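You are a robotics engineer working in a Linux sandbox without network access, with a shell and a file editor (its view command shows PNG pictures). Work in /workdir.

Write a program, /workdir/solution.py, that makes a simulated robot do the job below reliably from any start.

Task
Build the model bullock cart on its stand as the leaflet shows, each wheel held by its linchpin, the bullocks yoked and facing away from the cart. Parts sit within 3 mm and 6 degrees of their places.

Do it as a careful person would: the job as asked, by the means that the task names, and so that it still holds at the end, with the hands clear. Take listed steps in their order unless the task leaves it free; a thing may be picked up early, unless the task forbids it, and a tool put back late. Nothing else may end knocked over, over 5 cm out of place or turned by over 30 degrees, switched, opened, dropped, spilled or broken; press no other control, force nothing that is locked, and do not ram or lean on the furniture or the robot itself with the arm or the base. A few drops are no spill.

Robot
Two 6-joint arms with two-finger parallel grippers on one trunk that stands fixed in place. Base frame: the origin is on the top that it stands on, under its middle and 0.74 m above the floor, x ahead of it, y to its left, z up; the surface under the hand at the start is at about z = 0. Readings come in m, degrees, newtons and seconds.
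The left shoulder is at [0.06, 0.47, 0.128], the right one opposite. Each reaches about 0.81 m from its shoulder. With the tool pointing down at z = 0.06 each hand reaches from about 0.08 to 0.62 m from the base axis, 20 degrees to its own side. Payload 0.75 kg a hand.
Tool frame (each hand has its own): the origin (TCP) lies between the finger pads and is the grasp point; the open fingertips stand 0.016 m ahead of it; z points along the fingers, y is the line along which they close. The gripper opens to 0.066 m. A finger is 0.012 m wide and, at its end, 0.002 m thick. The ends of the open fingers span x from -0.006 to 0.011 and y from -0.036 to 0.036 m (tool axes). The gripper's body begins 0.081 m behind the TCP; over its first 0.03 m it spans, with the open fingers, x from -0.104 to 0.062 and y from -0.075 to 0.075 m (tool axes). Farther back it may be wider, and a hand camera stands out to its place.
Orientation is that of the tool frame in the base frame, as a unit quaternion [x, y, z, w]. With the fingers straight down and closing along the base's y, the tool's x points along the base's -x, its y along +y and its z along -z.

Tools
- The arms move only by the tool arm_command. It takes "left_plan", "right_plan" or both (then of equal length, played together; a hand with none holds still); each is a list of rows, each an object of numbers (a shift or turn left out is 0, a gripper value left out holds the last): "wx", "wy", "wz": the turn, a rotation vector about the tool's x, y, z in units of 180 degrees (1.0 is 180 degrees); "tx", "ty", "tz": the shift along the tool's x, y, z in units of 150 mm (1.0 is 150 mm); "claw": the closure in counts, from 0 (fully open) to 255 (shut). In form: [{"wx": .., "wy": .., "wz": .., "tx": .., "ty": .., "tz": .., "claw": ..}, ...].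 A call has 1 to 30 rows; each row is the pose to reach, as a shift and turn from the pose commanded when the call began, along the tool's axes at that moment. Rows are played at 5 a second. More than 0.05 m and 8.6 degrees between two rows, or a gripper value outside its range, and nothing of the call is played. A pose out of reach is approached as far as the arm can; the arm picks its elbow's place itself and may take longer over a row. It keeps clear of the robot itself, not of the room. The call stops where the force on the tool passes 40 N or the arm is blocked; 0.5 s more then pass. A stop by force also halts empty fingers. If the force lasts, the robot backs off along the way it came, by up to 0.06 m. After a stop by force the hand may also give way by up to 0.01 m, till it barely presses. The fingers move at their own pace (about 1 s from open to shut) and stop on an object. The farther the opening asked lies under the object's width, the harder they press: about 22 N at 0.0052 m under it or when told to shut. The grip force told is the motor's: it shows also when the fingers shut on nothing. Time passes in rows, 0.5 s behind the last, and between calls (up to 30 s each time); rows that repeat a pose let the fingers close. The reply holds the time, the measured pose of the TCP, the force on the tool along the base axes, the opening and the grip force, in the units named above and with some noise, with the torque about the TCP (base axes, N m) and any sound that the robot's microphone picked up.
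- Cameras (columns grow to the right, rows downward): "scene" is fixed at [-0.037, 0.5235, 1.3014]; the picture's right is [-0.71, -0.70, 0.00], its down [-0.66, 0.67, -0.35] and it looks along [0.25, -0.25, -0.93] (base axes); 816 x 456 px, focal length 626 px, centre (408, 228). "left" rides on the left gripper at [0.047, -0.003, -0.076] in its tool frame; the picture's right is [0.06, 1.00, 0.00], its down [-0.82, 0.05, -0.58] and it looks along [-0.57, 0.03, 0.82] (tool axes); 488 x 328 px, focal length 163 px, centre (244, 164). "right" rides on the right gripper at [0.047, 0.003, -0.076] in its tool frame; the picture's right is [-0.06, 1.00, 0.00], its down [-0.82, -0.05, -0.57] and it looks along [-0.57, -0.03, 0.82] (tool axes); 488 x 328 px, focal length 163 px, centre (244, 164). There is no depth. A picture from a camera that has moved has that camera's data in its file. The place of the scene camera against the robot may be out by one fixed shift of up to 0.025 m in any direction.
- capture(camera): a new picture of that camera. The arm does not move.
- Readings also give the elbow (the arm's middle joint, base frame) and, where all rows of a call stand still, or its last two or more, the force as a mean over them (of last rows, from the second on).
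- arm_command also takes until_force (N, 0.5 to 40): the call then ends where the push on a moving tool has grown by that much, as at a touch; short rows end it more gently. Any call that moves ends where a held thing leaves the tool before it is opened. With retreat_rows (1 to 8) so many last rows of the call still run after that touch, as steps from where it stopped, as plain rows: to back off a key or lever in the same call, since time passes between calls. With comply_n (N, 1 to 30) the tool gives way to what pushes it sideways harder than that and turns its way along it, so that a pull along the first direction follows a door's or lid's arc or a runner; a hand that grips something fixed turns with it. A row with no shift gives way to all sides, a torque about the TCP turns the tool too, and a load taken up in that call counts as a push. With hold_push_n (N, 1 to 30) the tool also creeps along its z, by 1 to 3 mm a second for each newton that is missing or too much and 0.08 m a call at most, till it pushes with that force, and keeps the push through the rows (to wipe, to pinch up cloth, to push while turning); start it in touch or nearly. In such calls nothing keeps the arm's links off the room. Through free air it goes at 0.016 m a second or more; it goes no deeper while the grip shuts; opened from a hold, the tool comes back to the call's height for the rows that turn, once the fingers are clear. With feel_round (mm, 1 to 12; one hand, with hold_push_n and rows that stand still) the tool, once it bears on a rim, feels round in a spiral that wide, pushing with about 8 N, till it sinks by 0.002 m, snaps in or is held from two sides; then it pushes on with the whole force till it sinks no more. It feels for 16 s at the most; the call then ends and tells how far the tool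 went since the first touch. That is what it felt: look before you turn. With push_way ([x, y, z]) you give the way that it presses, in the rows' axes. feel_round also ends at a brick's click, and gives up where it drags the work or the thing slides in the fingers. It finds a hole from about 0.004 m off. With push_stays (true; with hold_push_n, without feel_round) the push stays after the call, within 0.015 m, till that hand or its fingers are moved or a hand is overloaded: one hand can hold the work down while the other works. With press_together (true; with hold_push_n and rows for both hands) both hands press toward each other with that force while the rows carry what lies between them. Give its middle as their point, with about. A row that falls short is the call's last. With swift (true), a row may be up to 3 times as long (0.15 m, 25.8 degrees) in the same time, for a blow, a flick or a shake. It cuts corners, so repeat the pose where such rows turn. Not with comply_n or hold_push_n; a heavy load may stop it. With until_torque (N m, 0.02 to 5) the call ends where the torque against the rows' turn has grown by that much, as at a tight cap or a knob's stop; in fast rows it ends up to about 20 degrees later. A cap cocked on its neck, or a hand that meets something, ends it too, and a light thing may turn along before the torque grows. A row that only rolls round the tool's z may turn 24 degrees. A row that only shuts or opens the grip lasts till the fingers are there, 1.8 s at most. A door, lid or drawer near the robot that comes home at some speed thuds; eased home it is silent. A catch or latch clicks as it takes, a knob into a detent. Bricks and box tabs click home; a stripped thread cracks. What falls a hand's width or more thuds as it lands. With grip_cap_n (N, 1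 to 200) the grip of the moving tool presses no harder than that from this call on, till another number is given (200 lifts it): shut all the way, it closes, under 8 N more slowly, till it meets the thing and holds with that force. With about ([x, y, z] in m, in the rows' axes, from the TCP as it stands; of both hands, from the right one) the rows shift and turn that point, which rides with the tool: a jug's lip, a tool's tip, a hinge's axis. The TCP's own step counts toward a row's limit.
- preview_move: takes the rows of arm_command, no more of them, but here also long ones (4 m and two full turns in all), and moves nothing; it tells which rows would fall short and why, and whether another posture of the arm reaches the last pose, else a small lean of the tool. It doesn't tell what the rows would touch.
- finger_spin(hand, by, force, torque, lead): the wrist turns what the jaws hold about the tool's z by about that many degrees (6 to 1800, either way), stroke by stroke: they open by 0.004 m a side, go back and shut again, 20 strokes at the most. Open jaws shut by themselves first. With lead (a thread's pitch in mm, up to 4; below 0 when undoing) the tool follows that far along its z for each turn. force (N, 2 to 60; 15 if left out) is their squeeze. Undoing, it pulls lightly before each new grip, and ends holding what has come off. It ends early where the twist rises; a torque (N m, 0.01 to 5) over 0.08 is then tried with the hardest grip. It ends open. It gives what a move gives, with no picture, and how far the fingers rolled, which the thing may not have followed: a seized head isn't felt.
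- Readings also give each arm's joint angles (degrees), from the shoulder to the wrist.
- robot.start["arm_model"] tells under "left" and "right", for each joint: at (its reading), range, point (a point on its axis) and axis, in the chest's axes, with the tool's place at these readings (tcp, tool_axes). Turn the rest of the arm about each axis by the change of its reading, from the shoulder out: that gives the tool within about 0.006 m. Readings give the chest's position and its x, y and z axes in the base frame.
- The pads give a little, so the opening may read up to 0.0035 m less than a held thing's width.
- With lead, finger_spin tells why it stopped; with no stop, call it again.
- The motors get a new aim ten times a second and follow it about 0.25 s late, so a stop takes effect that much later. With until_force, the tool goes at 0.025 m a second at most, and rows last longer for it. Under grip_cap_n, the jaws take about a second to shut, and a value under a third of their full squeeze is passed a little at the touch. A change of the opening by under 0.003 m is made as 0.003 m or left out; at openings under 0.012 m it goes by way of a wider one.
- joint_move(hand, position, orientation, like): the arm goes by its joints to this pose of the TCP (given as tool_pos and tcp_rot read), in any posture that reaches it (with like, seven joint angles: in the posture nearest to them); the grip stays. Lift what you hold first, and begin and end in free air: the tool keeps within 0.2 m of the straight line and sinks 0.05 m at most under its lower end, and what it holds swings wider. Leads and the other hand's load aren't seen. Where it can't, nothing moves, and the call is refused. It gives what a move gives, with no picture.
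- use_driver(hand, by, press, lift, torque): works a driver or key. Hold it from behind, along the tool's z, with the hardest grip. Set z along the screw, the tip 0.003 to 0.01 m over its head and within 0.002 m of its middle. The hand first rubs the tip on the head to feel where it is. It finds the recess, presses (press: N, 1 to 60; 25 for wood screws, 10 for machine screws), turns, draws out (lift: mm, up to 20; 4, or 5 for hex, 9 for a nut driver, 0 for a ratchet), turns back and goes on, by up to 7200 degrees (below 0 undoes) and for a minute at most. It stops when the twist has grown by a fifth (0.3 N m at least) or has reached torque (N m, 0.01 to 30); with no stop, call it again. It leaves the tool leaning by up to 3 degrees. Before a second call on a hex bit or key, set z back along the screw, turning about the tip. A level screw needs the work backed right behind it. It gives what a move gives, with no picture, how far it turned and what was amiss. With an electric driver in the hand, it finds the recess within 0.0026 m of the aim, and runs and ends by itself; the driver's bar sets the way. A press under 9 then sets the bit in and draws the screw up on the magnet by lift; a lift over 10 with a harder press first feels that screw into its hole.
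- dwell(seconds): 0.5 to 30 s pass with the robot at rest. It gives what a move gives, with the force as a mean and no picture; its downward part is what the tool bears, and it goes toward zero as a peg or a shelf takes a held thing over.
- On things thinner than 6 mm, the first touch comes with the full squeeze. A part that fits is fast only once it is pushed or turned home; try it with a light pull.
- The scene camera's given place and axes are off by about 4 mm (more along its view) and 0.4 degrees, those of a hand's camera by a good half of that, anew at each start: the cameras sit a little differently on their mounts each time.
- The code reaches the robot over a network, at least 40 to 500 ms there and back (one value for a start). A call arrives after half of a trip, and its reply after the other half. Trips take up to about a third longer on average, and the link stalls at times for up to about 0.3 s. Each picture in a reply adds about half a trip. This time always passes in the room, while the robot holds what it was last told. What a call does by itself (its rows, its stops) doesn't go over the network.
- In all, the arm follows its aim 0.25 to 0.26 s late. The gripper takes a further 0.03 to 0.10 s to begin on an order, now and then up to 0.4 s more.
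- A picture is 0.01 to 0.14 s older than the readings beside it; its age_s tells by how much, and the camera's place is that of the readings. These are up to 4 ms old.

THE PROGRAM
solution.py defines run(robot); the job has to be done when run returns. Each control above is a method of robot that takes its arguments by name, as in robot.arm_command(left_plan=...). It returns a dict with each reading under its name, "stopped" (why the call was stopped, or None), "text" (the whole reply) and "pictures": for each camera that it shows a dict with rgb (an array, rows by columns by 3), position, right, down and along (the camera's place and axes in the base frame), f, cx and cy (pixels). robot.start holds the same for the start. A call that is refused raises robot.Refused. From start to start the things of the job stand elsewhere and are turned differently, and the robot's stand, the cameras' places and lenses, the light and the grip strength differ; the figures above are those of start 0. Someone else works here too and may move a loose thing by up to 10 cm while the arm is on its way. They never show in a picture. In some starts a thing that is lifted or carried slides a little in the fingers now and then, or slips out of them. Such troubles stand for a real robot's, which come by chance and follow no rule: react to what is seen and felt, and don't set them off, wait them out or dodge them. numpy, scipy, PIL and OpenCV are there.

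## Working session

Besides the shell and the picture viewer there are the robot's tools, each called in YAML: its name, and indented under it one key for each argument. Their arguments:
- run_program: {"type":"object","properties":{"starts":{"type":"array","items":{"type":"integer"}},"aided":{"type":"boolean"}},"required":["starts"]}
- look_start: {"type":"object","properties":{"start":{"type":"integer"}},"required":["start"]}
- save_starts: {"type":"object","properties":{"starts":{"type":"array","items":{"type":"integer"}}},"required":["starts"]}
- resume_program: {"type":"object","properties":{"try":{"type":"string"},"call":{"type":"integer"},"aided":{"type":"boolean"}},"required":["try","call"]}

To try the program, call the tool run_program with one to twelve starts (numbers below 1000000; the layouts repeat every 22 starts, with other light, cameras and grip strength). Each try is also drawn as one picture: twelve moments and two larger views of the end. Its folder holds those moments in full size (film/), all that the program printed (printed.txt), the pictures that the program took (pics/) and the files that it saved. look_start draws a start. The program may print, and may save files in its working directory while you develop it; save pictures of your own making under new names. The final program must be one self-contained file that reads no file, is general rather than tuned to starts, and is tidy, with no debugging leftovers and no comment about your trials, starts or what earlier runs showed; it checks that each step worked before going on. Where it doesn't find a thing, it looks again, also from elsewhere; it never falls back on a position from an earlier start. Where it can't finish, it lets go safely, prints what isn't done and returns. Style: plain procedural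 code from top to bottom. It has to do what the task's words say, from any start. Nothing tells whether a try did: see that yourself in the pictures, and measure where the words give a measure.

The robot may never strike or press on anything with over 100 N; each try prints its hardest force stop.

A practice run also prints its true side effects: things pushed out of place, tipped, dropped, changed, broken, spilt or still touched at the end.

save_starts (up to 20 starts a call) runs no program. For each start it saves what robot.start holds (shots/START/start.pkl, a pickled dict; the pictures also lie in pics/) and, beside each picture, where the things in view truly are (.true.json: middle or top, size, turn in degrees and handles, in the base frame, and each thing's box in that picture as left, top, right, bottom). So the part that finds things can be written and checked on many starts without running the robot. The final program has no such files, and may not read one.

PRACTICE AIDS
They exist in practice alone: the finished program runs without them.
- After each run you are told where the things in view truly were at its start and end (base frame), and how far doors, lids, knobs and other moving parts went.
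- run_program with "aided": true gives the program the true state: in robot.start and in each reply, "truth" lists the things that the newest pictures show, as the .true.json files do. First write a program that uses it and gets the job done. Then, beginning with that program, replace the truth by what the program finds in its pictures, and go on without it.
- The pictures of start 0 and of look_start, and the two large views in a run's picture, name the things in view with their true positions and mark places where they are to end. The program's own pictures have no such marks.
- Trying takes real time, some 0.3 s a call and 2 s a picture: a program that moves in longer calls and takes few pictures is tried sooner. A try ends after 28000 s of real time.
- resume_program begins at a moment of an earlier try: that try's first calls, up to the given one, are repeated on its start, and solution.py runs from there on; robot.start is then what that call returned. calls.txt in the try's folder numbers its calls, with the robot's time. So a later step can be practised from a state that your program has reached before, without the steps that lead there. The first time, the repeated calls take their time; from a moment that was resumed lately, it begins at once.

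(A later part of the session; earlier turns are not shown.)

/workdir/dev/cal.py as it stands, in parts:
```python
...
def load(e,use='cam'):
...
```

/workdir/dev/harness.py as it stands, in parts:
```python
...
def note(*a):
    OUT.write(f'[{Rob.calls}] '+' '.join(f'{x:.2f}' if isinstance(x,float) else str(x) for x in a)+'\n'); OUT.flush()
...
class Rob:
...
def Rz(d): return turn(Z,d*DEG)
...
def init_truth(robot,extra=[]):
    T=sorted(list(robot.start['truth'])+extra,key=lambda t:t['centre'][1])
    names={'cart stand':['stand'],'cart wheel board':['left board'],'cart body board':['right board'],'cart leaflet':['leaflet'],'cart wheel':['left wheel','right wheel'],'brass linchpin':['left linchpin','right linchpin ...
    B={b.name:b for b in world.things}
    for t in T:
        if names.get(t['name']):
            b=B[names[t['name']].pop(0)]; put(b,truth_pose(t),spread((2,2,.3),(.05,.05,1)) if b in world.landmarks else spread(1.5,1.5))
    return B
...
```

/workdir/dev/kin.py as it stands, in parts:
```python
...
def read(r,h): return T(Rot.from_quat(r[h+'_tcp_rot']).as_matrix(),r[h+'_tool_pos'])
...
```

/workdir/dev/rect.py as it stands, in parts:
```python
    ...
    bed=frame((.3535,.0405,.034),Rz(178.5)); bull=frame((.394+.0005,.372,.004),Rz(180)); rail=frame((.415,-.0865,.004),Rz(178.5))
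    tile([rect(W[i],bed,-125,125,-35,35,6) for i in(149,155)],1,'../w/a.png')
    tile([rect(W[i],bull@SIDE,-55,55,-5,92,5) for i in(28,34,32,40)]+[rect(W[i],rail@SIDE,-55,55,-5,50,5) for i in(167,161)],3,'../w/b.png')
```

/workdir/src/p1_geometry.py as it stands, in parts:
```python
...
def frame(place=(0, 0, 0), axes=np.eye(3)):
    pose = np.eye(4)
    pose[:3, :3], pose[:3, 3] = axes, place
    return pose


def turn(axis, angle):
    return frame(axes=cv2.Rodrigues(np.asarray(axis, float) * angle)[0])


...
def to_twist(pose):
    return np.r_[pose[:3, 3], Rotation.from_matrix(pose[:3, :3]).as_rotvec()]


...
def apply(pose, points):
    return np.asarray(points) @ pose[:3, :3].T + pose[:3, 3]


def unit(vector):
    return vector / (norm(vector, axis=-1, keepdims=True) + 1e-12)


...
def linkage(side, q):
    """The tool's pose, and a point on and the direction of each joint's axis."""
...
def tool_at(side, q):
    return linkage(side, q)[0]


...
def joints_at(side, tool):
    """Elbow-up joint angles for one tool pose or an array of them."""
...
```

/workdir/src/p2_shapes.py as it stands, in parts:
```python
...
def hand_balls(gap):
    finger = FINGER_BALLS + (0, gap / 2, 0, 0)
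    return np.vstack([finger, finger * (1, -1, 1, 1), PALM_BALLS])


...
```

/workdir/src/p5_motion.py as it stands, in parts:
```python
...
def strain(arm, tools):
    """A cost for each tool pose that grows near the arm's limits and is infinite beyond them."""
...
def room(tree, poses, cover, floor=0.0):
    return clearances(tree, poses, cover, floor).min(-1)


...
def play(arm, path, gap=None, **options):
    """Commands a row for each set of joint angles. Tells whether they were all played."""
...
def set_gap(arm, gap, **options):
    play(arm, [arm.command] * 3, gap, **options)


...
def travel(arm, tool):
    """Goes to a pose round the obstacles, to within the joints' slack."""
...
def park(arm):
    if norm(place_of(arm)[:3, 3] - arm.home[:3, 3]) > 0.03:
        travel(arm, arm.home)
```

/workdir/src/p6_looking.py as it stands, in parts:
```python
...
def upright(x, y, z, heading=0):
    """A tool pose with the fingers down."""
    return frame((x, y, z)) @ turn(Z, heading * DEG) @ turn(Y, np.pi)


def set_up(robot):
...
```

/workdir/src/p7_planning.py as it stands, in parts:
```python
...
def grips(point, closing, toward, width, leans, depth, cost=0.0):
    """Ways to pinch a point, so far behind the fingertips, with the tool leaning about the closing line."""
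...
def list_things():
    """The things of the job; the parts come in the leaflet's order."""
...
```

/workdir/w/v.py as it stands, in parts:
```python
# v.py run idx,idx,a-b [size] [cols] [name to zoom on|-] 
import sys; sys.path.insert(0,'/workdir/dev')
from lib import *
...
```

run_program:
  starts: [0]
  aided: true

```text
start 0: the program ran to its end; ended at 759 s after 382 calls; force stops 0; side effects: cart rail is still touched; picture: runs/010_start0/film.png
truly, at the start (base frame, m): cart stand middle [0.328, 0.199, 0.04], turned -86.0 degrees; cart wheel middle [0.405, 0.525, 0.044], turned 0.0 degrees; brass linchpin middle [0.191, 0.578, 0.006], turned 168.0 degrees; cart side rail middle [0.416, -0.087, 0.026], turned -91.0 degrees; cart wheel middle [0.405, 0.45, 0.044], turned 0.0 degrees; brass linchpin middle [0.265, 0.47, 0.023], turned -90.0 degrees; cart side rail middle [0.415, -0.142, 0.026], turned -91.0 degrees; white toy bullock middle [0.394, 0.37, 0.047], turned -90.0 degrees; black toy bullock middle [0.417, -0.027, 0.047], turned -91.0 degrees; cart bed middle [0.354, 0.04, 0.035], turned -91.0 degrees; cart yoke middle [0.266, -0.088, 0.027], turned -91.0 degrees; cart body board middle [0.347, -0.04, 0.011], turned -91.0 degrees; cart leaflet middle [0.607, 0.179, 0.133], turned -91.0 degrees; green cloth middle [0.388, -0.278, 0.024], its own corners [[0.387, -0.268, 0.001], [0.304, -0.326, 0.002], [0.439, -0.246, 0.033], [0.515, -0.295, 0.001]], 17% lying open; cart wheel board middle [0.345, 0.45, 0.007], turned -90.0 degrees; yellow plug middle [0.259, -0.392, 0.02], turned -90.0 degrees
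truly, at the end (base frame, m): cart stand middle [0.326, 0.201, 0.04], turned -85.0 degrees; cart wheel middle [0.387, 0.253, 0.057], turned -1.0 degrees; brass linchpin middle [0.191, 0.578, 0.006], turned 168.0 degrees; cart side rail middle [0.26, 0.417, 0.18], turned -90.0 degrees; cart wheel middle [0.395, 0.162, 0.057], turned 5.0 degrees; brass linchpin middle [0.265, 0.47, 0.023], turned -90.0 degrees; cart side rail middle [0.421, 0.018, 0.048], turned -92.0 degrees; white toy bullock middle [0.394, 0.37, 0.047], turned -90.0 degrees; black toy bullock middle [0.416, -0.027, 0.047], turned -92.0 degrees; cart bed middle [0.355, 0.042, 0.035], turned -92.0 degrees; cart yoke middle [0.265, -0.088, 0.027], turned -92.0 degrees; yellow plug middle [0.259, -0.434, 0.02], turned -90.0 degrees; yellow plug middle [0.259, -0.392, 0.02], turned -90.0 degrees; green plug middle [0.259, -0.476, 0.02], turned -90.0 degrees; green plug middle [0.259, -0.518, 0.02], turned -90.0 degrees; narrow lead board middle [0.355, -0.455, 0.007], turned -90.0 degrees
[59] left wheel True 1 [0.47 0.55 0.76] 2.65
[101] right wheel True 1 [-1.15  1.97  3.84] 2.78
[102] the right arm was stopped on its way
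[103] the right arm was stopped on its way
[104] the right arm was stopped on its way
[104] left linchpin False 3 [-45.94 352.07   0.04] 2.54
[105] the right arm was stopped on its way
[106] the right arm was stopped on its way
[107] the right arm was stopped on its way
[107] right linchpin False 3 [-62.97 371.7   90.04] 4.59
[108] the right arm was stopped on its way
[109] the right arm was stopped on its way
[110] the right arm was stopped on its way
[110] white bullock False 3 [ -3.64 208.82   3.66] 1.27
[111] the right arm was stopped on its way
[112] the right arm was stopped on its way
[113] the right arm was stopped on its way
[113] black bullock False 3 [ -3.45 253.76   4.66] 1.50
[114] the right arm was stopped on its way
[115] the right arm was stopped on its way
[116] the right arm was stopped on its way
[116] bed False 3 [-45.76 160.4    4.66] 0.71
[170] left rail True 1 [-0.4   0.65  0.48] 4.07
[297] the right rail does not go in
[381] the right rail does not go in
[381] right rail False 3 [14.61  2.71  3.31] 12.46
```

```bash
cd /workdir; N=runs/010_start0/notes.txt; grep -E '!!' $N | cut -c1-420 | head -5; awk -F'[][]' '$2>=60 && $2<=102' $N | grep -v -E "settle|CHECK" | cut -c1-150; awk -F'[][]' '$2>=117 && $2<=170' $N | grep -v -E "CHECK" | cut -c1-130
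```

```text
[75] !! arm_command None t: 132.9 right hand out of reach, approached as far as the arm can: row 11 (row 11: the arm would meet the robot's body; short by 0.016 m and 4.0 degrees) right joints allow a turn about the tool's z of: [330.0, -10.0]
[102] !! arm_command None t: 175.0 right hand out of reach, approached as far as the arm can: row 2 (row 2: the arm would meet the robot's body; short by 0.035 m and 0.0 degrees) right joints allow a turn about the tool's z of: [240.0, 0.0]
[103] !! arm_command None t: 176.8 right hand out of reach, approached as far as the arm can: row 1 (row 1: the arm would meet the robot's body; short by 0.027 m and 0.0 degrees) right joints allow a turn about the tool's z of: [240.0, 0.0]
[104] !! arm_command None t: 178.6 right hand out of reach, approached as far as the arm can: row 1 (row 1: the arm would meet the robot's body; short by 0.027 m and 0.0 degrees) right joints allow a turn about the tool's z of: [240.0, 0.0]
[105] !! arm_command None t: 182.2 right hand out of reach, approached as far as the arm can: row 1 (row 1: the arm would meet the robot's body; short by 0.027 m and 0.0 degrees) right joints allow a turn about the tool's z of: [240.0, 0.0]
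[62]  pic28 l right wheel n176 s0.91 c0.47 x2 
[65]  pic29 l right wheel n158 s0.76 c0.47 x1 
[68]  pic30 l right wheel n208 s0.95 c0.61 x1 
[68] at grip [ 0.24 -0.71  0.36 -0.13  0.1   0.45]
[69] gap 7.40 8.00
[71]  pic31 l right wheel n194 s0.93 c0.63 x0 
[71] lifted [ 0.38 -0.04  0.92  0.19 -0.35  0.65] 7.40
[71] seat left 0.01
[73]  pic32 l right wheel n171 s0.84 c0.75 x1 
[75] !! arm_command None t: 132.9 right hand out of reach, approached as far as the arm can: row 11 (row 11: the arm would meet the robot's body; shor
[77]  pic33 l right wheel n172 s0.87 c0.75 x0 
[78]  pic34 r right wheel n159 s1.00 c0.86 x2 
[78] aim 4.47 [52.26  2.98  0.86]
[82]  pic35 l right wheel n184 s0.93 c0.73 x0 
[83]  pic36 r right wheel n155 s0.95 c0.78 x4 
[83] aim 0.56 [39.03  0.4   0.27]
[87]  pic37 l right wheel n169 s0.88 c0.73 x0 
[88]  pic38 r right wheel n151 s0.91 c0.76 x2 
[88] aim 0.44 [38.33  0.5   0.09]
[90]  pic39 l right wheel n169 s0.85 c0.75 x0 
[91]  pic40 r right wheel n144 s0.88 c0.71 x2 
[91] entered 23.53 1.08 0.09 hand [-0.31 23.51  1.   -0.03 -0.31 -0.09]
[93]  pic41 l right wheel n162 s0.78 c0.63 x6 
[94]  pic42 r right wheel n119 s0.73 c0.55 x1 
[94] entered 10.32 0.42 2.71 hand [-2.43  8.53  0.53 -2.8   3.6  -0.05]
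[96]  pic43 l right wheel n169 s0.80 c0.69 x1 
[97]  pic44 r right wheel n108 s0.75 c0.44 x1 
[97] entered -1.00 0.14 0.12 hand [-0.73 -1.09  0.06 -0.15  1.26 -0.05]
[100]  pic45 l stand n102 s0.26 c0.93 x4 REJECT
[100]  pic45 l right wheel n80 s0.48 c0.31 x1 REJECT
[101]  pic46 r stand n205 s0.35 c0.91 x7 REJECT
[101]  pic46 r right wheel n106 s0.68 c0.67 x8 
[101] released [-1.15  1.97  3.84]
[101] right wheel True 1 [-1.15  1.97  3.84] 2.78
[101] plan left linchpin left 2 5 0.22 0.78 0
[102] !! arm_command None t: 175.0 right hand out of reach, approached as far as the arm can: row 2 (row 2: the arm would meet the robot's body; short
[102] the right arm was stopped on its way
[102] plan left linchpin left 2 6 0.22 0.80 0
[118] !! arm_command None t: 202.5 right hand out of reach, approached as far as the arm can: row 1 (row 1: the arm would meet the
[120]  pic47 r left rail n259 s0.82 c0.98 x3 
[123]  pic48 r left rail n122 s0.80 c0.97 x3 
[124] settle 0 2.51 [ 0.02  0.74  0.41 -0.42 -0.49  0.57] [ 1  1  1 -1 -1  1]
[125] settle 1 0.92 [ 0.04  0.13 -0.28  0.28  0.19 -0.47] [ 1  1  1 -1 -1  1]
[126] settle 2 0.57 [-0.13 -0.1   0.17  0.28 -0.23 -0.24] [ 1  1  1 -1 -1  1]
[127]  pic49 r left rail n198 s0.79 c0.90 x2 
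[127] at grip [ 0.16 -0.53  0.23 -0.29  0.31  0.  ]
[128] gap 4.10 5.00
[130]  pic50 r left rail n245 s0.72 c0.92 x1 
[130] lifted [ 1.29  0.15  1.35  0.75  1.35 -0.23] 4.10
[130] seat right 0.44
[132]  pic51 r left rail n230 s0.71 c0.68 x0 
[134]  pic52 r left rail n253 s0.75 c0.74 x1 
[135]  pic53 l stand n190 s0.42 c0.81 x16 REJECT
[135]  pic53 l left rail n227 s0.81 c0.75 x7 
[135] aim 3.86 [18.91  1.71  1.09]
[136] settle 0 3.98 [ 0.05 -0.2   0.79  0.78 -0.45  0.1 ] [ 1  1  1  1 -1  1]
[137] settle 1 0.73 [ 0.   -0.39  0.47 -0.1  -0.26  0.09] [ 1  1  1  1 -1  1]
[138] settle 2 0.71 [ 0.03  0.05  0.03 -0.13  0.13  0.14] [ 1  1  1  1 -1  1]
[139] settle 3 0.77 [-0.07  0.09  0.02  0.03 -0.    0.04] [ 1  1  1  1 -1  1]
[140] settle 4 1.01 [-0.07  0.21 -0.15  0.1   0.26 -0.16] [ 1  1  1  1 -1  1]
[141] settle 5 0.75 [ 0.02 -0.1   0.07 -0.25 -0.06  0.18] [ 1  1  1  1 -1  1]
[142] settle 6 0.72 [-0.02 -0.17  0.09 -0.11 -0.03 -0.02] [ 1  1  1  1 -1  1]
[143] settle 7 1.28 [-0.06  0.12  0.3   0.06 -0.07 -0.09] [ 1  1  1  1 -1  1]
[144]  pic54 r left rail n280 s0.81 c0.81 x3 
[145]  pic55 l stand n156 s0.40 c0.71 x19 REJECT
[145]  pic55 l left rail n195 s0.77 c0.71 x0 
[145] aim 1.53 [8.9  0.96 0.26]
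[146] settle 0 0.79 [ 0.09  0.37 -0.22 -0.09  0.21 -0.03] [ 1  1  1  1 -1  1]
[147] settle 1 0.56 [-0.02 -0.25  0.35 -0.07 -0.41 -0.  ] [ 1  1  1  1 -1  1]
[148] settle 2 0.21 [-0.08  0.   -0.1   0.26  0.03 -0.06] [ 1  1  1  1 -1  1]
[149]  pic56 r left rail n267 s0.77 c0.77 x1 
[150]  pic57 l stand n120 s0.34 c0.68 x15 REJECT
[150]  pic57 l left rail n221 s0.85 c0.77 x1 
[150] aim 0.19 [12.    0.5   0.31]
[152]  pic58 r left rail n139 s0.83 c0.85 x3 
[153]  pic59 l stand n145 s0.41 c0.72 x16 REJECT
[153]  pic59 l left rail n190 s0.85 c0.67 x0 
[153] entered 7.54 2.55 1.66 hand [-4.58  3.24 -5.96  1.47 -0.09 -0.75]
[155]  pic60 r left rail n168 s0.88 c0.86 x3 
[156]  pic61 l stand n128 s0.33 c0.70 x11 REJECT
[156]  pic61 l left rail n214 s0.85 c0.78 x2 
[156] aim 1.32 [15.44  1.23  1.82]
[157] settle 0 0.87 [-0.06 -0.2  -0.17  0.18  0.02 -0.09] [ 1  1  1  1 -1  1]
[158] settle 1 1.38 [-0.    0.25 -0.1  -0.2   0.28  0.02] [ 1  1  1  1 -1  1]
[159] settle 2 1.33 [ 0.08 -0.08  0.41 -0.01 -0.14  0.07] [ 1  1  1  1 -1  1]
[160] settle 3 1.40 [-0.12 -0.45  0.38 -0.05 -0.54  0.25] [ 1  1  1  1 -1  1]
[161] settle 4 0.38 [-0.01  0.09 -0.09 -0.04  0.06 -0.14] [ 1  1  1  1 -1  1]
[162]  pic62 r left rail n167 s0.84 c0.85 x1 
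[163]  pic63 l stand n103 s0.30 c0.67 x12 REJECT
[163]  pic63 l left rail n198 s0.78 c0.78 x2 
[163] aim 0.23 [11.19  0.53  0.51]
[165]  pic64 r left rail n230 s0.81 c0.83 x1 
[166]  pic65 l stand n145 s0.41 c0.70 x13 REJECT
[166]  pic65 l left rail n140 s0.79 c0.81 x2 
[166] entered -0.56 0.42 1.29 hand [-0.11 -0.13  0.7  -0.93  0.57  0.68]
[169]  pic66 r left rail n283 s0.95 c0.89 x0 
[170]  pic67 l stand n157 s0.40 c0.71 x13 REJECT
[170]  pic67 l left rail n256 s0.87 c0.79 x2 
[170] released [-0.4   0.65  0.48]
[170] left rail True 1 [-0.4   0.65  0.48] 4.07
[170] plan right rail right 2 0 0.71 1.47 0
```

```bash
cd /workdir; cat > solution.py <<'E'
import sys; sys.path.insert(0,'/workdir/dev')
from harness import *
def prev(arm,T):
    tw=to_twist(inv(tool_at(arm.side,arm.command))@T)/np.repeat([.15,np.pi],3)
    return world.robot.preview_move(**{arm.side+'_plan':[dict(zip(("tx","ty","tz","wx","wy","wz"),tw.tolist()))]})['text']
def run(robot):
    robot=Rob(robot); set_up(robot); list_things(); B=init_truth(robot); L,R=world.arms; rng=np.random.default_rng(0); D=[]
    park(L); travel(R,upright(.33,-.2,.2))
    while len(D)<500:
        w=rng.uniform((.08,-.32,.08),(.3,.14,.45)); T=frame(axes=Rotation.from_euler('ZYZ',[rng.uniform(0,360),180-rng.uniform(0,70),rng.uniform(0,360)],degrees=True).as_matrix())
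        T[:3,3]=w+HAND_LENGTH*T[:3,2]; q=joints_at('right',T)
        if (q<LOWEST).any() or (q>HIGHEST).any() or T[2,3]<.03 or abs(q[5]-R.joints[5])>2 or abs(q[3])>1.5: continue
        D.append((q,prev(R,T)))
    # hand to hand
    H=[]; rail=B['left rail']; G=rail.kind.grips
    for lean,fl in((-45,0),(-30,0),(-30,1),(-45,1)):
        P=frame((.32,0,.17))@turn(Z,np.pi/2); g=grips((-28,0,40),Y,-Z,5,[-lean],8)[fl]
        if (P@g.tool)[1,2]<0: g=grips((-28,0,40),Y,-Z,5,[lean],8)[fl]; sg=-1
        else: sg=1
        park(L); travel(R,P@g.tool)
        for l2 in(15,30,45):
          for f2 in(0,1):
            t=grips((0,0,40),Y,-Z,5,[-sg*l2],8)[f2]; T=P@t.tool
            c=room(cKDTree(apply(P@g.tool,hand_balls(.066)[:,:3])),T,hand_balls(.066))
            H.append((lean,fl,l2,f2,c,strain(L,T),prev(L,T)))
    pickle.dump((D,H),open('probe.pkl','wb'))
E
```

```text
(no output)
```

run_program:
  starts: [0]
  aided: true

```text
start 0: the program ran to its end; ended at 149 s after 530 calls; force stops 0; side effects: none; picture: runs/011_start0/film.png
truly, at the start (base frame, m): cart stand middle [0.328, 0.199, 0.04], turned -86.0 degrees; cart wheel middle [0.405, 0.525, 0.044], turned 0.0 degrees; brass linchpin middle [0.191, 0.578, 0.006], turned 168.0 degrees; cart side rail middle [0.416, -0.087, 0.026], turned -91.0 degrees; cart wheel middle [0.405, 0.45, 0.044], turned 0.0 degrees; brass linchpin middle [0.265, 0.47, 0.023], turned -90.0 degrees; cart side rail middle [0.415, -0.142, 0.026], turned -91.0 degrees; white toy bullock middle [0.394, 0.37, 0.047], turned -90.0 degrees; black toy bullock middle [0.417, -0.027, 0.047], turned -91.0 degrees; cart bed middle [0.354, 0.04, 0.035], turned -91.0 degrees; cart yoke middle [0.266, -0.088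, 0.027], turned -91.0 degrees; cart body board middle [0.347, -0.04, 0.011], turned -91.0 degrees; cart leaflet middle [0.607, 0.179, 0.133], turned -91.0 degrees; green cloth middle [0.388, -0.278, 0.024], its own corners [[0.387, -0.268, 0.001], [0.304, -0.326, 0.002], [0.439, -0.246, 0.033], [0.515, -0.295, 0.001]], 17% lying open; cart wheel board middle [0.345, 0.45, 0.007], turned -90.0 degrees; yellow plug middle [0.259, -0.392, 0.02], turned -90.0 degrees
truly, at the end (base frame, m): cart stand middle [0.328, 0.199, 0.04], turned -86.0 degrees; cart wheel middle [0.405, 0.525, 0.044], turned 0.0 degrees; brass linchpin middle [0.191, 0.578, 0.006], turned 168.0 degrees; cart side rail middle [0.416, -0.087, 0.026], turned -91.0 degrees; cart wheel middle [0.405, 0.45, 0.044], turned 0.0 degrees; brass linchpin middle [0.265, 0.47, 0.023], turned -90.0 degrees; cart side rail middle [0.415, -0.142, 0.026], turned -91.0 degrees; white toy bullock middle [0.394, 0.37, 0.047], turned -90.0 degrees; black toy bullock middle [0.417, -0.027, 0.047], turned -91.0 degrees; cart bed middle [0.354, 0.04, 0.035], turned -91.0 degrees; cart yoke middle [0.266, -0.088, 0.027], turned -91.0 degrees; cart body board middle [0.347, -0.04, 0.011], turned -91.0 degrees; cart wheel board middle [0.345, 0.45, 0.007], turned -90.0 degrees; green cloth middle [0.388, -0.278, 0.024], its own corners [[0.387, -0.268, 0.001], [0.304, -0.326, 0.002], [0.439, -0.246, 0.033], [0.515, -0.295, 0.001]], 17% lying open; white plug middle [0.259, 0.704, 0.02], turned -90.0 degrees; white lead middle [0.381, 0.725, 0.016]
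```

```bash
cd /workdir/dev; cat > t8.py <<'E'
from lib import *
import re,collections
D,H=pickle.load(open('../runs/011_start0/probe.pkl','rb'))
for h in H: print(h[:4],round(h[4]*1e3),round(float(h[5]),1),h[6][:130].replace('\n',' '))
print(collections.Counter(re.sub(r'[-\d.]+','#',t)[:110] for q,t in D).most_common(8))
E
python3 t8.py
```

```text
(-45, 0, 15, 0) -1 0.2 every row is in reach
(-45, 0, 15, 1) -7 0.1 every row is in reach
(-45, 0, 30, 0) 10 0.1 every row is in reach
(-45, 0, 30, 1) -6 0.0 every row is in reach
(-45, 0, 45, 0) 9 0.1 every row is in reach
(-45, 0, 45, 1) 0 0.1 every row is in reach
(-30, 0, 15, 0) -7 0.2 left hand would fall short: row 1 (row 1: the arm would meet the other arm; short by 0.014 m and 3.0 degrees; no clear posture rea
(-30, 0, 15, 1) -8 0.1 left hand would fall short: row 1 (row 1: the arm would meet the other arm; short by 0.022 m and 5.0 degrees; no clear posture rea
(-30, 0, 30, 0) -4 0.1 every row is in reach
(-30, 0, 30, 1) -9 0.0 every row is in reach
(-30, 0, 45, 0) 11 0.1 every row is in reach
(-30, 0, 45, 1) -6 0.1 every row is in reach
(-30, 1, 15, 0) -6 0.2 every row is in reach
(-30, 1, 15, 1) -4 0.1 left hand would fall short: row 1 (row 1: the arm would meet the other arm; short by 0.013 m and 3.0 degrees; no clear posture rea
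(-30, 1, 30, 0) 2 0.1 every row is in reach
(-30, 1, 30, 1) -4 0.0 every row is in reach
(-30, 1, 45, 0) 10 0.1 every row is in reach
(-30, 1, 45, 1) 10 0.1 every row is in reach
(-45, 1, 15, 0) 3 0.2 every row is in reach
(-45, 1, 15, 1) -4 0.1 every row is in reach
(-45, 1, 30, 0) 10 0.1 every row is in reach
(-45, 1, 30, 1) 11 0.0 every row is in reach
(-45, 1, 45, 0) 9 0.1 every row is in reach
(-45, 1, 45, 1) 9 0.1 every row is in reach
[('every row is in reach', 354), ("right hand would fall short: row # (row #: the arm would meet the robot's body; short by # m and # degrees; no", 145), ('right hand would fall short: row # (row #: joint # at its end (# is at the shoulder); short by # m and # degre', 1)]
```

```bash
cd /workdir/dev; cat > t8.py <<'E'
from lib import *
from scipy.optimize import differential_evolution
D,H=pickle.load(open('../runs/011_start0/probe.pkl','rb'))
bad=np.array(['body' in t for q,t in D]); A=[]
for q,t in D:
    T,P,_=linkage('right',q)
    A.append(np.vstack([np.linspace(P[2],P[4],11),apply(T,[(0,0,-.15),(0,0,-.1),(-.085,0,-.11),(.04,0,-.09),(0,.06,-.09),(0,-.06,-.09),(0,0,0)])]))
A=np.array(A)
def dist(p,kind):
    if kind=='box':
        d=np.stack([A[...,0]-p[0],abs(A[...,1])-p[1],A[...,2]-p[2]],-1); d=norm(np.maximum(d,0),axis=-1)+np.minimum(d.max(-1),0)
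    else:
        d=np.stack([np.hypot(A[...,0]-p[0],np.maximum(abs(A[...,1])-p[1],0))-.05,A[...,2]-p[2]],-1); d=norm(np.maximum(d,0),axis=-1)+np.minimum(d.max(-1),0)
    return np.minimum(d[:,:11].min(1)-p[3],d[:,11:].min(1)-p[4])
for kind in('box','cyl'):
    r=differential_evolution(lambda p:np.log1p(np.exp(np.where(bad,1,-1)*dist(p,kind)/.004)).sum(),[(-.05,.2),(0,.3),(.1,.7),(0,.15),(0,.15)],seed=0,maxiter=60,tol=1e-3)
    d=dist(r.x,kind); print(kind,r.x*1e3,r.fun,((d<0)!=bad).sum(),np.sort(d[bad])[-5:]*1e3,np.sort(d[~bad])[:5]*1e3)
E
python3 t8.py
```

```text
box [-43.97 265.77 374.05 150.     3.23] 76.08470256875877 16 [20.25 25.93 26.79 34.81 57.45] [-2.96 -2.64 -2.52 -2.48 -1.7 ]
cyl [-50.   262.66 382.14 106.6    0.  ] 107.05232228312039 25 [20.4  26.1  26.96 35.   57.35] [-31.45 -24.1  -23.66 -16.48 -15.28]
```

```bash
cd /workdir/dev; cat > t9.py <<'E'
exec(open('t8.py').read().split('def dist')[0])
im=np.full((700,1100,3),255,np.uint8); W=A[:,10]; E=A[:,0]
for w,b,e in zip(W,bad,E):
    c=(0,0,255) if b else (0,160,0)
    cv2.circle(im,(int((w[1]+.34)*1400),int(700-(w[0]-.05)*2500)),4,c,-1)
    cv2.circle(im,(int(700+(w[2]-.05)*900),int(700-(w[0]-.05)*2500)),4,c,-1)
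for x in(.1,.15,.2,.25): cv2.line(im,(0,int(700-(x-.05)*2500)),(1100,int(700-(x-.05)*2500)),(0,0,0)); cv2.putText(im,str(x),(0,int(700-(x-.05)*2500)),0,.5,0)
for y in(-.3,-.2,-.1,0,.1): cv2.line(im,(int((y+.34)*1400),0),(int((y+.34)*1400),700),(0,0,0)); cv2.putText(im,str(y),(int((y+.34)*1400),690),0,.5,0)
for z in(.1,.2,.3,.4): cv2.putText(im,str(z),(int(700+(z-.05)*900),690),0,.5,0)
cv2.imwrite('../w/a.png',im)
E
python3 t9.py
```

```text
(no output)
```

View /workdir/w/a.png

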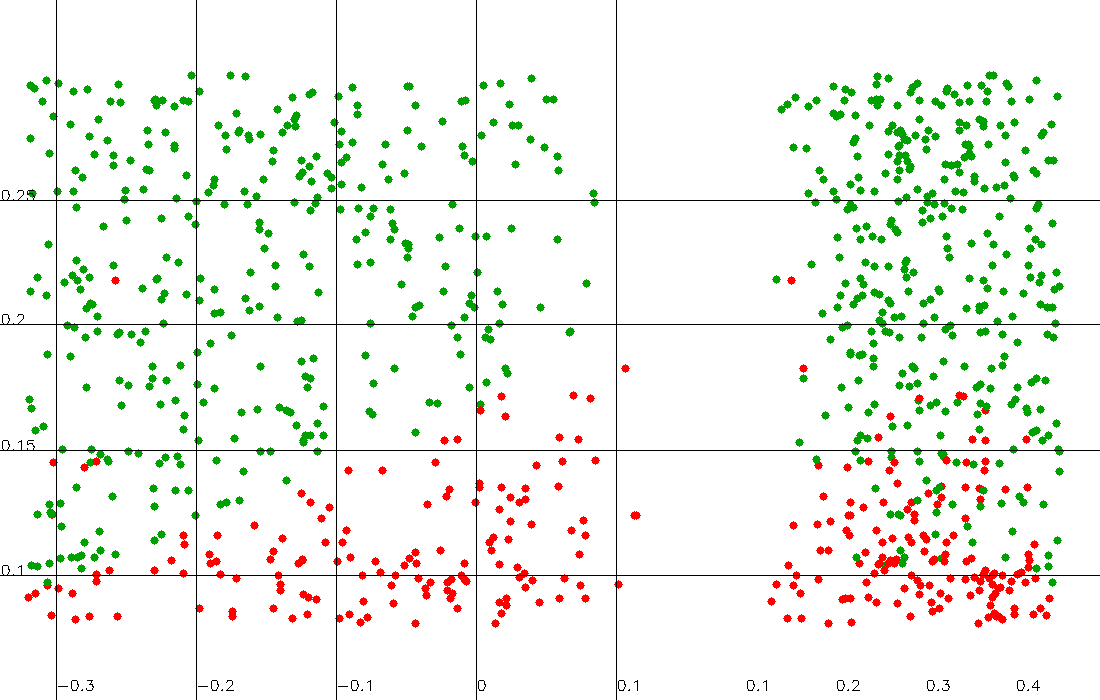

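```bash
cd /workdir; cat > solution.py <<'E'
import sys; sys.path.insert(0,'/workdir/dev')
from harness import *
def prev(arm,T):
    tw=to_twist(inv(tool_at(arm.side,arm.command))@T)/np.repeat([.15,np.pi],3)
    return world.robot.preview_move(**{arm.side+'_plan':[dict(zip(("tx","ty","tz","wx","wy","wz"),tw.tolist()))]})['text']
def run(robot):
    robot=Rob(robot); set_up(robot); list_things(); B=init_truth(robot); L,R=world.arms; rng=np.random.default_rng(0); D=[]
    park(R); travel(L,upright(.26,.47,.15))
    while len(D)<300:
        r=rng.uniform(.11,.2); a=rng.uniform(-1,1.1); T=frame((.06+r*np.cos(a),.47+r*np.sin(a),rng.uniform(.012,.05)),Rotation.from_euler('ZYZ',[rng.uniform(0,360),180-rng.uniform(0,45),rng.uniform(0,360)],degrees=True).as_matrix())
        q=joints_at('left',T)
        if (q<LOWEST).any() or (q>HIGHEST+5*DEG).any() or abs(q[5])>2.8 or abs(q[3])>1.5: continue
        D.append((q,prev(L,T)))
    S=[]
    for pos in((.39,.2,.16),(.25,.2,.14),(.42,.05,.16),(.2,.47,.1),(.4,.48,.16)):
        travel(L,upright(*pos)@turn(Y,rng.uniform(-.4,.4))); q0=L.command.copy()
        for k in range(24):
            ways=rng.choice([-1,1],6); mode=k%3; b=ways*RUN_UP
            path=[q0-b*x for x in((1,1,.5,0,0),(1.6,1.6,.8,0,0),(1.6,1.6,1.3,1,.75,.5,.25,0,0))[mode]]
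            play(L,path); S.append((pos,mode,ways,q0,L.joints.copy()))
    pickle.dump((D,S),open('probe.pkl','wb'))
E
cat > dev/t8.py <<'E'
from lib import *
import re,collections
D,S=pickle.load(open('../runs/012_start0/probe.pkl','rb'))
print(collections.Counter(re.sub(r'[-\d.]+','#',t)[:90] for q,t in D).most_common(8))
from scipy.optimize import differential_evolution
bad=np.array(['body' in t for q,t in D]); ok=np.array(['every' in t for q,t in D])
H=hand_balls(.03); A=np.array([apply(tool_at('left',q),H[:,:3]) for q,t in D])-[.06,.47,0]; r=np.hypot(A[...,0],A[...,1])
for z0,z1 in((0,.02),(.02,.06),(.06,.1),(.1,.14),(.14,.2)):
    m=np.where((A[...,2]>z0)&(A[...,2]<z1),r,1).min(1); print(z0,'ok min',np.sort(m[ok])[:4]*1e3,'bad max',np.percentile(m[bad],[50,90,100])*1e3)
for zz in(.1,.13,.16):
    m=np.where(A[...,2]<zz,r,1).min(1); print(zz,np.sort(m[ok])[:8]*1e3,np.sort(m[bad])[-12:]*1e3)
pickle.dump((A,bad,ok),open('../w/base.pkl','wb'))
for pos in sorted(set(s[0] for s in S)):
    R=[s for s in S if s[0]==pos]; W=np.array([s[2] for s in R]); E=np.array([s[4]-s[3] for s in R])/DEG; M=np.array([s[1] for s in R])
    C=np.array([np.linalg.lstsq(np.c_[np.ones(len(R)),-W[:,j]],E[:,j],rcond=None)[0] for j in range(6)]); res=E-C[:,0]+W*C[:,1]
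    print(pos,'droop',C[:,0],'slack',C[:,1])
    print('    sd by mode',*[res[M==m].std(0) for m in range(3)])
E
```

```text
(no output)
```

run_program:
  starts: [0]
  aided: true

```text
start 0: the program ran to its end; ended at 343 s after 427 calls; force stops 0; side effects: none; picture: runs/012_start0/film.png
truly, at the start (base frame, m): cart stand middle [0.328, 0.199, 0.04], turned -86.0 degrees; cart wheel middle [0.405, 0.525, 0.044], turned 0.0 degrees; brass linchpin middle [0.191, 0.578, 0.006], turned 168.0 degrees; cart side rail middle [0.416, -0.087, 0.026], turned -91.0 degrees; cart wheel middle [0.405, 0.45, 0.044], turned 0.0 degrees; brass linchpin middle [0.265, 0.47, 0.023], turned -90.0 degrees; cart side rail middle [0.415, -0.142, 0.026], turned -91.0 degrees; white toy bullock middle [0.394, 0.37, 0.047], turned -90.0 degrees; black toy bullock middle [0.417, -0.027, 0.047], turned -91.0 degrees; cart bed middle [0.354, 0.04, 0.035], turned -91.0 degrees; cart yoke middle [0.266, -0.088, 0.027], turned -91.0 degrees; cart body board middle [0.347, -0.04, 0.011], turned -91.0 degrees; cart leaflet middle [0.607, 0.179, 0.133], turned -91.0 degrees; green cloth middle [0.388, -0.278, 0.024], its own corners [[0.387, -0.268, 0.001], [0.304, -0.326, 0.002], [0.439, -0.246, 0.033], [0.515, -0.295, 0.001]], 17% lying open; cart wheel board middle [0.345, 0.45, 0.007], turned -90.0 degrees; yellow plug middle [0.259, -0.392, 0.02], turned -90.0 degrees
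truly, at the end (base frame, m): cart stand middle [0.328, 0.199, 0.04], turned -86.0 degrees; cart wheel middle [0.405, 0.525, 0.044], turned 0.0 degrees; brass linchpin middle [0.191, 0.578, 0.006], turned 168.0 degrees; cart side rail middle [0.416, -0.087, 0.026], turned -91.0 degrees; cart wheel middle [0.405, 0.45, 0.044], turned 0.0 degrees; cart side rail middle [0.415, -0.142, 0.026], turned -91.0 degrees; white toy bullock middle [0.394, 0.37, 0.047], turned -90.0 degrees; black toy bullock middle [0.417, -0.027, 0.047], turned -91.0 degrees; cart bed middle [0.354, 0.04, 0.035], turned -91.0 degrees; cart yoke middle [0.266, -0.088, 0.027], turned -91.0 degrees; green peg doll middle [0.183, 0.403, 0.021], turned -133.0 degrees; cart wheel board middle [0.345, 0.45, 0.007], turned -90.0 degrees; yellow plug middle [0.259, -0.434, 0.02], turned -90.0 degrees; yellow plug middle [0.259, -0.392, 0.02], turned -90.0 degrees; green plug middle [0.259, -0.476, 0.02], turned -90.0 degrees; green plug middle [0.259, -0.518, 0.02], turned -90.0 degrees
```

```bash
cd /workdir/dev; python3 t8.py
```

```text
[("left hand would fall short: row # (row #: the arm would meet the robot's body; short by # ", 208), ('every row is in reach', 86), ('left hand would fall short: row # (row #: joint # at its end (# is at the shoulder); short', 6)]
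0 ok min [127.14 129.37 135.26 137.5 ] bad max [ 143.58 1000.   1000.  ]
0.02 ok min [118.28 119.87 125.28 129.13] bad max [103.32 135.92 165.2 ]
0.06 ok min [ 83.86  95.05  97.15 103.37] bad max [ 82.05 119.12 158.02]
0.1 ok min [55.16 72.42 75.55 87.85] bad max [ 66.22 106.32 146.23]
0.14 ok min [57.03 71.49 72.44 80.67] bad max [ 84.83 124.12 195.68]
0.1 [ 83.86  95.05  97.15 103.37 106.73 107.61 108.82 110.04] [122.77 123.95 124.01 125.46 128.12 129.66 131.42 131.43 140.23 148.61 150.79 158.02]
0.13 [55.16 72.46 75.55 83.86 91.65 95.05 95.66 96.75] [110.96 112.68 113.7  114.52 114.78 117.15 118.01 118.23 122.19 138.95 140.23 142.49]
0.16 [55.16 71.49 72.42 75.55 83.86 91.65 94.21 95.05] [110.62 110.65 110.96 112.68 113.7  114.52 115.48 118.01 118.23 138.95 140.23 142.49]
(0.2, 0.47, 0.1) droop [ 1.2   1.64  0.86  0.08 -0.51  1.75] slack [0.21 0.2  0.41 0.08 0.22 0.06]
    sd by mode [0.33 0.14 0.09 0.28 0.12 0.56] [0.32 0.21 0.06 0.26 0.11 0.34] [0.07 0.12 0.06 0.14 0.08 0.36]
(0.25, 0.2, 0.14) droop [ 0.04  1.    0.49 -0.03  0.   -0.06] slack [0.13 0.63 0.43 0.14 0.21 0.14]
    sd by mode [0.06 0.1  0.1  0.09 0.18 0.09] [0.05 0.04 0.06 0.09 0.08 0.09] [0.13 0.11 0.17 0.13 0.2  0.14]
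(0.39, 0.2, 0.16) droop [ 0.01  1.11  0.61 -0.1   0.02 -0.02] slack [0.08 0.68 0.34 0.14 0.17 0.13]
    sd by mode [0.06 0.1  0.15 0.11 0.21 0.12] [0.07 0.07 0.14 0.13 0.14 0.1 ] [0.1  0.08 0.12 0.16 0.17 0.2 ]
(0.4, 0.48, 0.16) droop [-0.07  2.2   0.77  0.46 -0.41  0.41] slack [0.14 0.52 0.37 0.18 0.16 0.08]
    sd by mode [0.07 0.06 0.09 0.15 0.12 0.19] [0.11 0.15 0.17 0.22 0.2  0.24] [0.1  0.1  0.09 0.15 0.09 0.19]
(0.42, 0.05, 0.16) droop [ 0.03  2.87 -2.07  0.27  1.5   0.44] slack [ 0.07  0.41 -0.99  0.17 -0.12  0.3 ]
    sd by mode [0.06 0.78 1.92 0.12 1.12 0.27] [0.08 0.67 1.1  0.14 0.81 0.12] [0.09 0.71 1.49 0.19 1.07 0.15]
```

```bash
cd /workdir/dev; cat > t9.py <<'E'
from lib import *
from scipy.optimize import differential_evolution
D,S=pickle.load(open('../runs/012_start0/probe.pkl','rb'))
D=[('left',q,t) for q,t in D if 'joint' not in t[:70]]+[('right',q,t) for q,t in pickle.load(open('../runs/011_start0/probe.pkl','rb'))[0] if q[0]<75*DEG and 'joint' not in t[:70]]
bad=np.array(['body' in t for s,q,t in D]); print(len(D),bad.sum())
K=np.array([(0,0,10),(0,0,-20),(0,0,-50),(0,0,-90),(0,0,-130),(0,0,-170),(-80,0,-110),(45,0,-90),(0,60,-90),(0,-60,-90),(0,35,0),(0,-35,0),(0,50,-45),(0,-50,-45)])*MM; g=np.array([0,1,1,2,2,2,3,4,5,5,6,6,7,7])
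A=np.array([apply(tool_at(s,q),K)-SHOULDER[s]*(1,1,0) for s,q,t in D]); E=np.array([linkage(s,q)[1][2]-SHOULDER[s]*(1,1,0) for s,q,t in D])
def seg(P,a,b):
    t=np.clip(((P-a)*(b-a)).sum(-1)/((b-a)**2).sum(-1),0,1); return norm(P-a-t[...,None]*(b-a),axis=-1)
dU=seg(A,Z*.128,E[:,None])
def dist(p,full=False):
    d1=seg(A,-Z*.1,Z*p[0])-p[1]; d2=dU-p[2]; d=np.stack([d1,d2])-np.r_[0,p[3:]][g]
    return d if full else d.min((0,2))
r=differential_evolution(lambda p:np.log1p(np.exp(np.where(bad,1,-1)*dist(p)/.002)).sum(),[(-.05,.15),(.05,.2),(0,.12)]+[(-.05,.06)]*7,seed=0,maxiter=250,popsize=10,tol=1e-3)
d=dist(r.x); print(r.x*1e3,r.fun,((d<0)!=bad).sum(),np.sort(d[bad])[-8:]*1e3,np.sort(d[~bad])[:8]*1e3)
F=dist(r.x,1); import collections; print(collections.Counter([tuple(map(int,np.unravel_index(F[:,i].argmin(),(2,len(K))))) for i in np.flatnonzero(bad)]))
R=np.array([norm((tool_at(s,q)[:3,3]-SHOULDER[s])[:2]) for s,q,t in D]); o=np.argsort(R)
for i in [i for i in o if not bad[i]][:10]: T=tool_at(*D[i][:2]); u=unit((T[:3,3]-SHOULDER['left'])*(1,1,0)); print(round(R[i]*1e3),round(T[2,3]*1e3),u@T[:3,:3],D[i][1]/DEG)
E
python3 t9.py
```

```text
625 213
[ -9.99 128.21  33.66 -39.32   7.53  43.7   35.67  48.83  23.24  -1.24] 79.98884210070815 23 [ 3.44  3.48  4.7   9.04 10.56 12.21 12.22 27.  ] [-11.93  -9.5   -6.7   -6.02  -5.09  -4.7   -3.76  -0.61]
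Counter({(0, 10): 66, (0, 11): 56, (0, 6): 27, (0, 9): 23, (0, 8): 20, (0, 7): 17, (1, 6): 2, (1, 10): 1, (1, 11): 1})
103 122 [ 0.86 -0.31  0.4 ] [ 41.5   -6.56  45.57   5.33 102.99 -44.95]
113 263 [ 0.94 -0.22  0.27] [ 74.57 -37.56  30.9   21.85 117.04   3.56]
116 135 [-0.92  0.04  0.39] [ 52.82  -5.67  53.96  28.84 105.02 122.31]
132 41 [-1.  0. -0.] [ 44.82 -32.35  67.85  -7.32  55.82  13.6 ]
138 37 [-0.87 -0.33 -0.36] [-55.66  -1.98  54.33  18.49  73.59 -64.56]
142 47 [-0.98 -0.11 -0.17] [-64.27 -22.36  60.61   6.72  62.55 -18.93]
144 23 [-0.71 -0.17 -0.69] [-28.4    9.51  45.39   0.3   78.4  -14.56]
145 126 [ 0.22 -0.97  0.1 ] [ 68.66 -31.09  51.26  16.69  83.46  50.93]
146 15 [-0.99 -0.02 -0.11] [-19.66 -16.51  64.53 -12.84  51.68  22.17]
146 38 [-0.85  0.08 -0.52] [57.15 -1.83 49.67 -2.68 74.13 11.67]
```

```bash
cd /workdir; cat > solution.py <<'E'
import sys; sys.path.insert(0,'/workdir/dev')
from harness import *
import re
def prev(arm,Ts,claw):
    rows=[dict(zip(("tx","ty","tz","wx","wy","wz"),(to_twist(inv(tool_at(arm.side,arm.command))@T)/np.repeat([.15,np.pi],3)).tolist()),claw=claw) for T in Ts]
    return world.robot.preview_move(**{arm.side+'_plan':rows})['text']
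def run(robot):
    robot=Rob(robot); set_up(robot); list_things(); B=init_truth(robot); L,R=world.arms; rng=np.random.default_rng(0); D=[]
    park(R); travel(L,upright(.26,.47,.15)); rs=np.arange(.2,.084,-.004)
    for gap in(.066,.02):
      set_gap(L,gap); claw=int(255*(1-gap/.066))
      for az in(0,-22):
       for z in(.013,.03):
        for tilt in(0,15,30):
         if (gap>.05 or az or z>.02) and tilt: continue
         for spin in(0,30,60,90,120,160):
            Ts=[frame((.06,.47,0))@Rz(az)@frame((r,0,z))@turn(Y,tilt*DEG)@upright(0,0,0,spin) for r in rs]
            t=prev(L,Ts,claw); m=re.search(r'row[s]? (\d+)',t); D.append((gap,az,z,tilt,spin,t))
            note(gap,az,z,tilt,spin,round(rs[int(m[1])-1]*1e3) if m else 'ok',t[:260] if spin==0 and az==0 and z<.02 else '')
E
```

```text
(no output)
```

run_program:
  starts: [0]
  aided: true

```text
start 0: the program ran to its end; ended at 25 s after 64 calls; force stops 0; side effects: none; picture: runs/013_start0/film.png
truly, at the start (base frame, m): cart stand middle [0.328, 0.199, 0.04], turned -86.0 degrees; cart wheel middle [0.405, 0.525, 0.044], turned 0.0 degrees; brass linchpin middle [0.191, 0.578, 0.006], turned 168.0 degrees; cart side rail middle [0.416, -0.087, 0.026], turned -91.0 degrees; cart wheel middle [0.405, 0.45, 0.044], turned 0.0 degrees; brass linchpin middle [0.265, 0.47, 0.023], turned -90.0 degrees; cart side rail middle [0.415, -0.142, 0.026], turned -91.0 degrees; white toy bullock middle [0.394, 0.37, 0.047], turned -90.0 degrees; black toy bullock middle [0.417, -0.027, 0.047], turned -91.0 degrees; cart bed middle [0.354, 0.04, 0.035], turned -91.0 degrees; cart yoke middle [0.266, -0.088, 0.027], turned -91.0 degrees; cart body board middle [0.347, -0.04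, 0.011], turned -91.0 degrees; cart leaflet middle [0.607, 0.179, 0.133], turned -91.0 degrees; green cloth middle [0.388, -0.278, 0.024], its own corners [[0.387, -0.268, 0.001], [0.304, -0.326, 0.002], [0.439, -0.246, 0.033], [0.515, -0.295, 0.001]], 17% lying open; cart wheel board middle [0.345, 0.45, 0.007], turned -90.0 degrees; yellow plug middle [0.259, -0.392, 0.02], turned -90.0 degrees
truly, at the end (base frame, m): cart stand middle [0.328, 0.199, 0.04], turned -86.0 degrees; cart wheel middle [0.405, 0.525, 0.044], turned 0.0 degrees; brass linchpin middle [0.191, 0.578, 0.006], turned 168.0 degrees; cart side rail middle [0.416, -0.087, 0.026], turned -91.0 degrees; cart wheel middle [0.405, 0.45, 0.044], turned 0.0 degrees; cart side rail middle [0.415, -0.142, 0.026], turned -91.0 degrees; white toy bullock middle [0.394, 0.37, 0.047], turned -90.0 degrees; black toy bullock middle [0.417, -0.027, 0.047], turned -91.0 degrees; cart bed middle [0.354, 0.04, 0.035], turned -91.0 degrees; cart yoke middle [0.266, -0.088, 0.027], turned -91.0 degrees; green peg doll middle [0.183, 0.403, 0.021], turned -133.0 degrees; cart wheel board middle [0.345, 0.45, 0.007], turned -90.0 degrees; yellow plug middle [0.259, -0.434, 0.02], turned -90.0 degrees; yellow plug middle [0.259, -0.392, 0.02], turned -90.0 degrees; green plug middle [0.259, -0.476, 0.02], turned -90.0 degrees; green plug middle [0.259, -0.518, 0.02], turned -90.0 degrees
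```

```bash
cd /workdir; awk '{k=$2" "$3" "$4" "$5; a[k]=a[k]" "$7; if(!(k in o)){o[k]=++n; K[n]=k}} END{for(i=1;i<=n;i++)print K[i]":"a[K[i]]}' runs/013_start0/notes.txt; grep -m2 "fall short" runs/013_start0/notes.txt
```

```text
0.07 0 0.01 0: 160 160 180 180 168 156
0.07 0 0.03 0: 132 160 168 168 168 148
0.07 -22 0.01 0: 164 160 176 172 176 156
0.07 -22 0.03 0: 132 152 176 172 176 148
0.02 0 0.01 0: 160 152 180 180 160 156
0.02 0 0.01 15: 120 136 132 132 136 128
0.02 0 0.01 30: 112 120 120 120 120 116
0.02 0 0.03 0: 136 148 148 144 148 144
0.02 -22 0.01 0: 164 160 164 164 156 156
0.02 -22 0.03 0: 140 148 156 148 156 148
[4] 0.07 0 0.01 0 0 160 left hand would fall short: row 11, 12, 13, 14, 15, 16, 17, 18, 19, 20, 21, 22, 23, 24, 25, 26, 27, 28, 29 (row 11: the arm would meet the robot's body; short by 0.003 m and 0.0 degrees; no clear posture reaches the last pose from here)
[29] 0.02 0 0.01 0 0 160 left hand would fall short: row 11, 12, 13, 14, 15, 16, 17, 18, 19, 20, 21, 22, 23, 24, 25, 26, 27, 28, 29 (row 11: the arm would meet the robot's body; short by 0.003 m and 0.0 degrees; no clear posture reaches the last pose from here)
```

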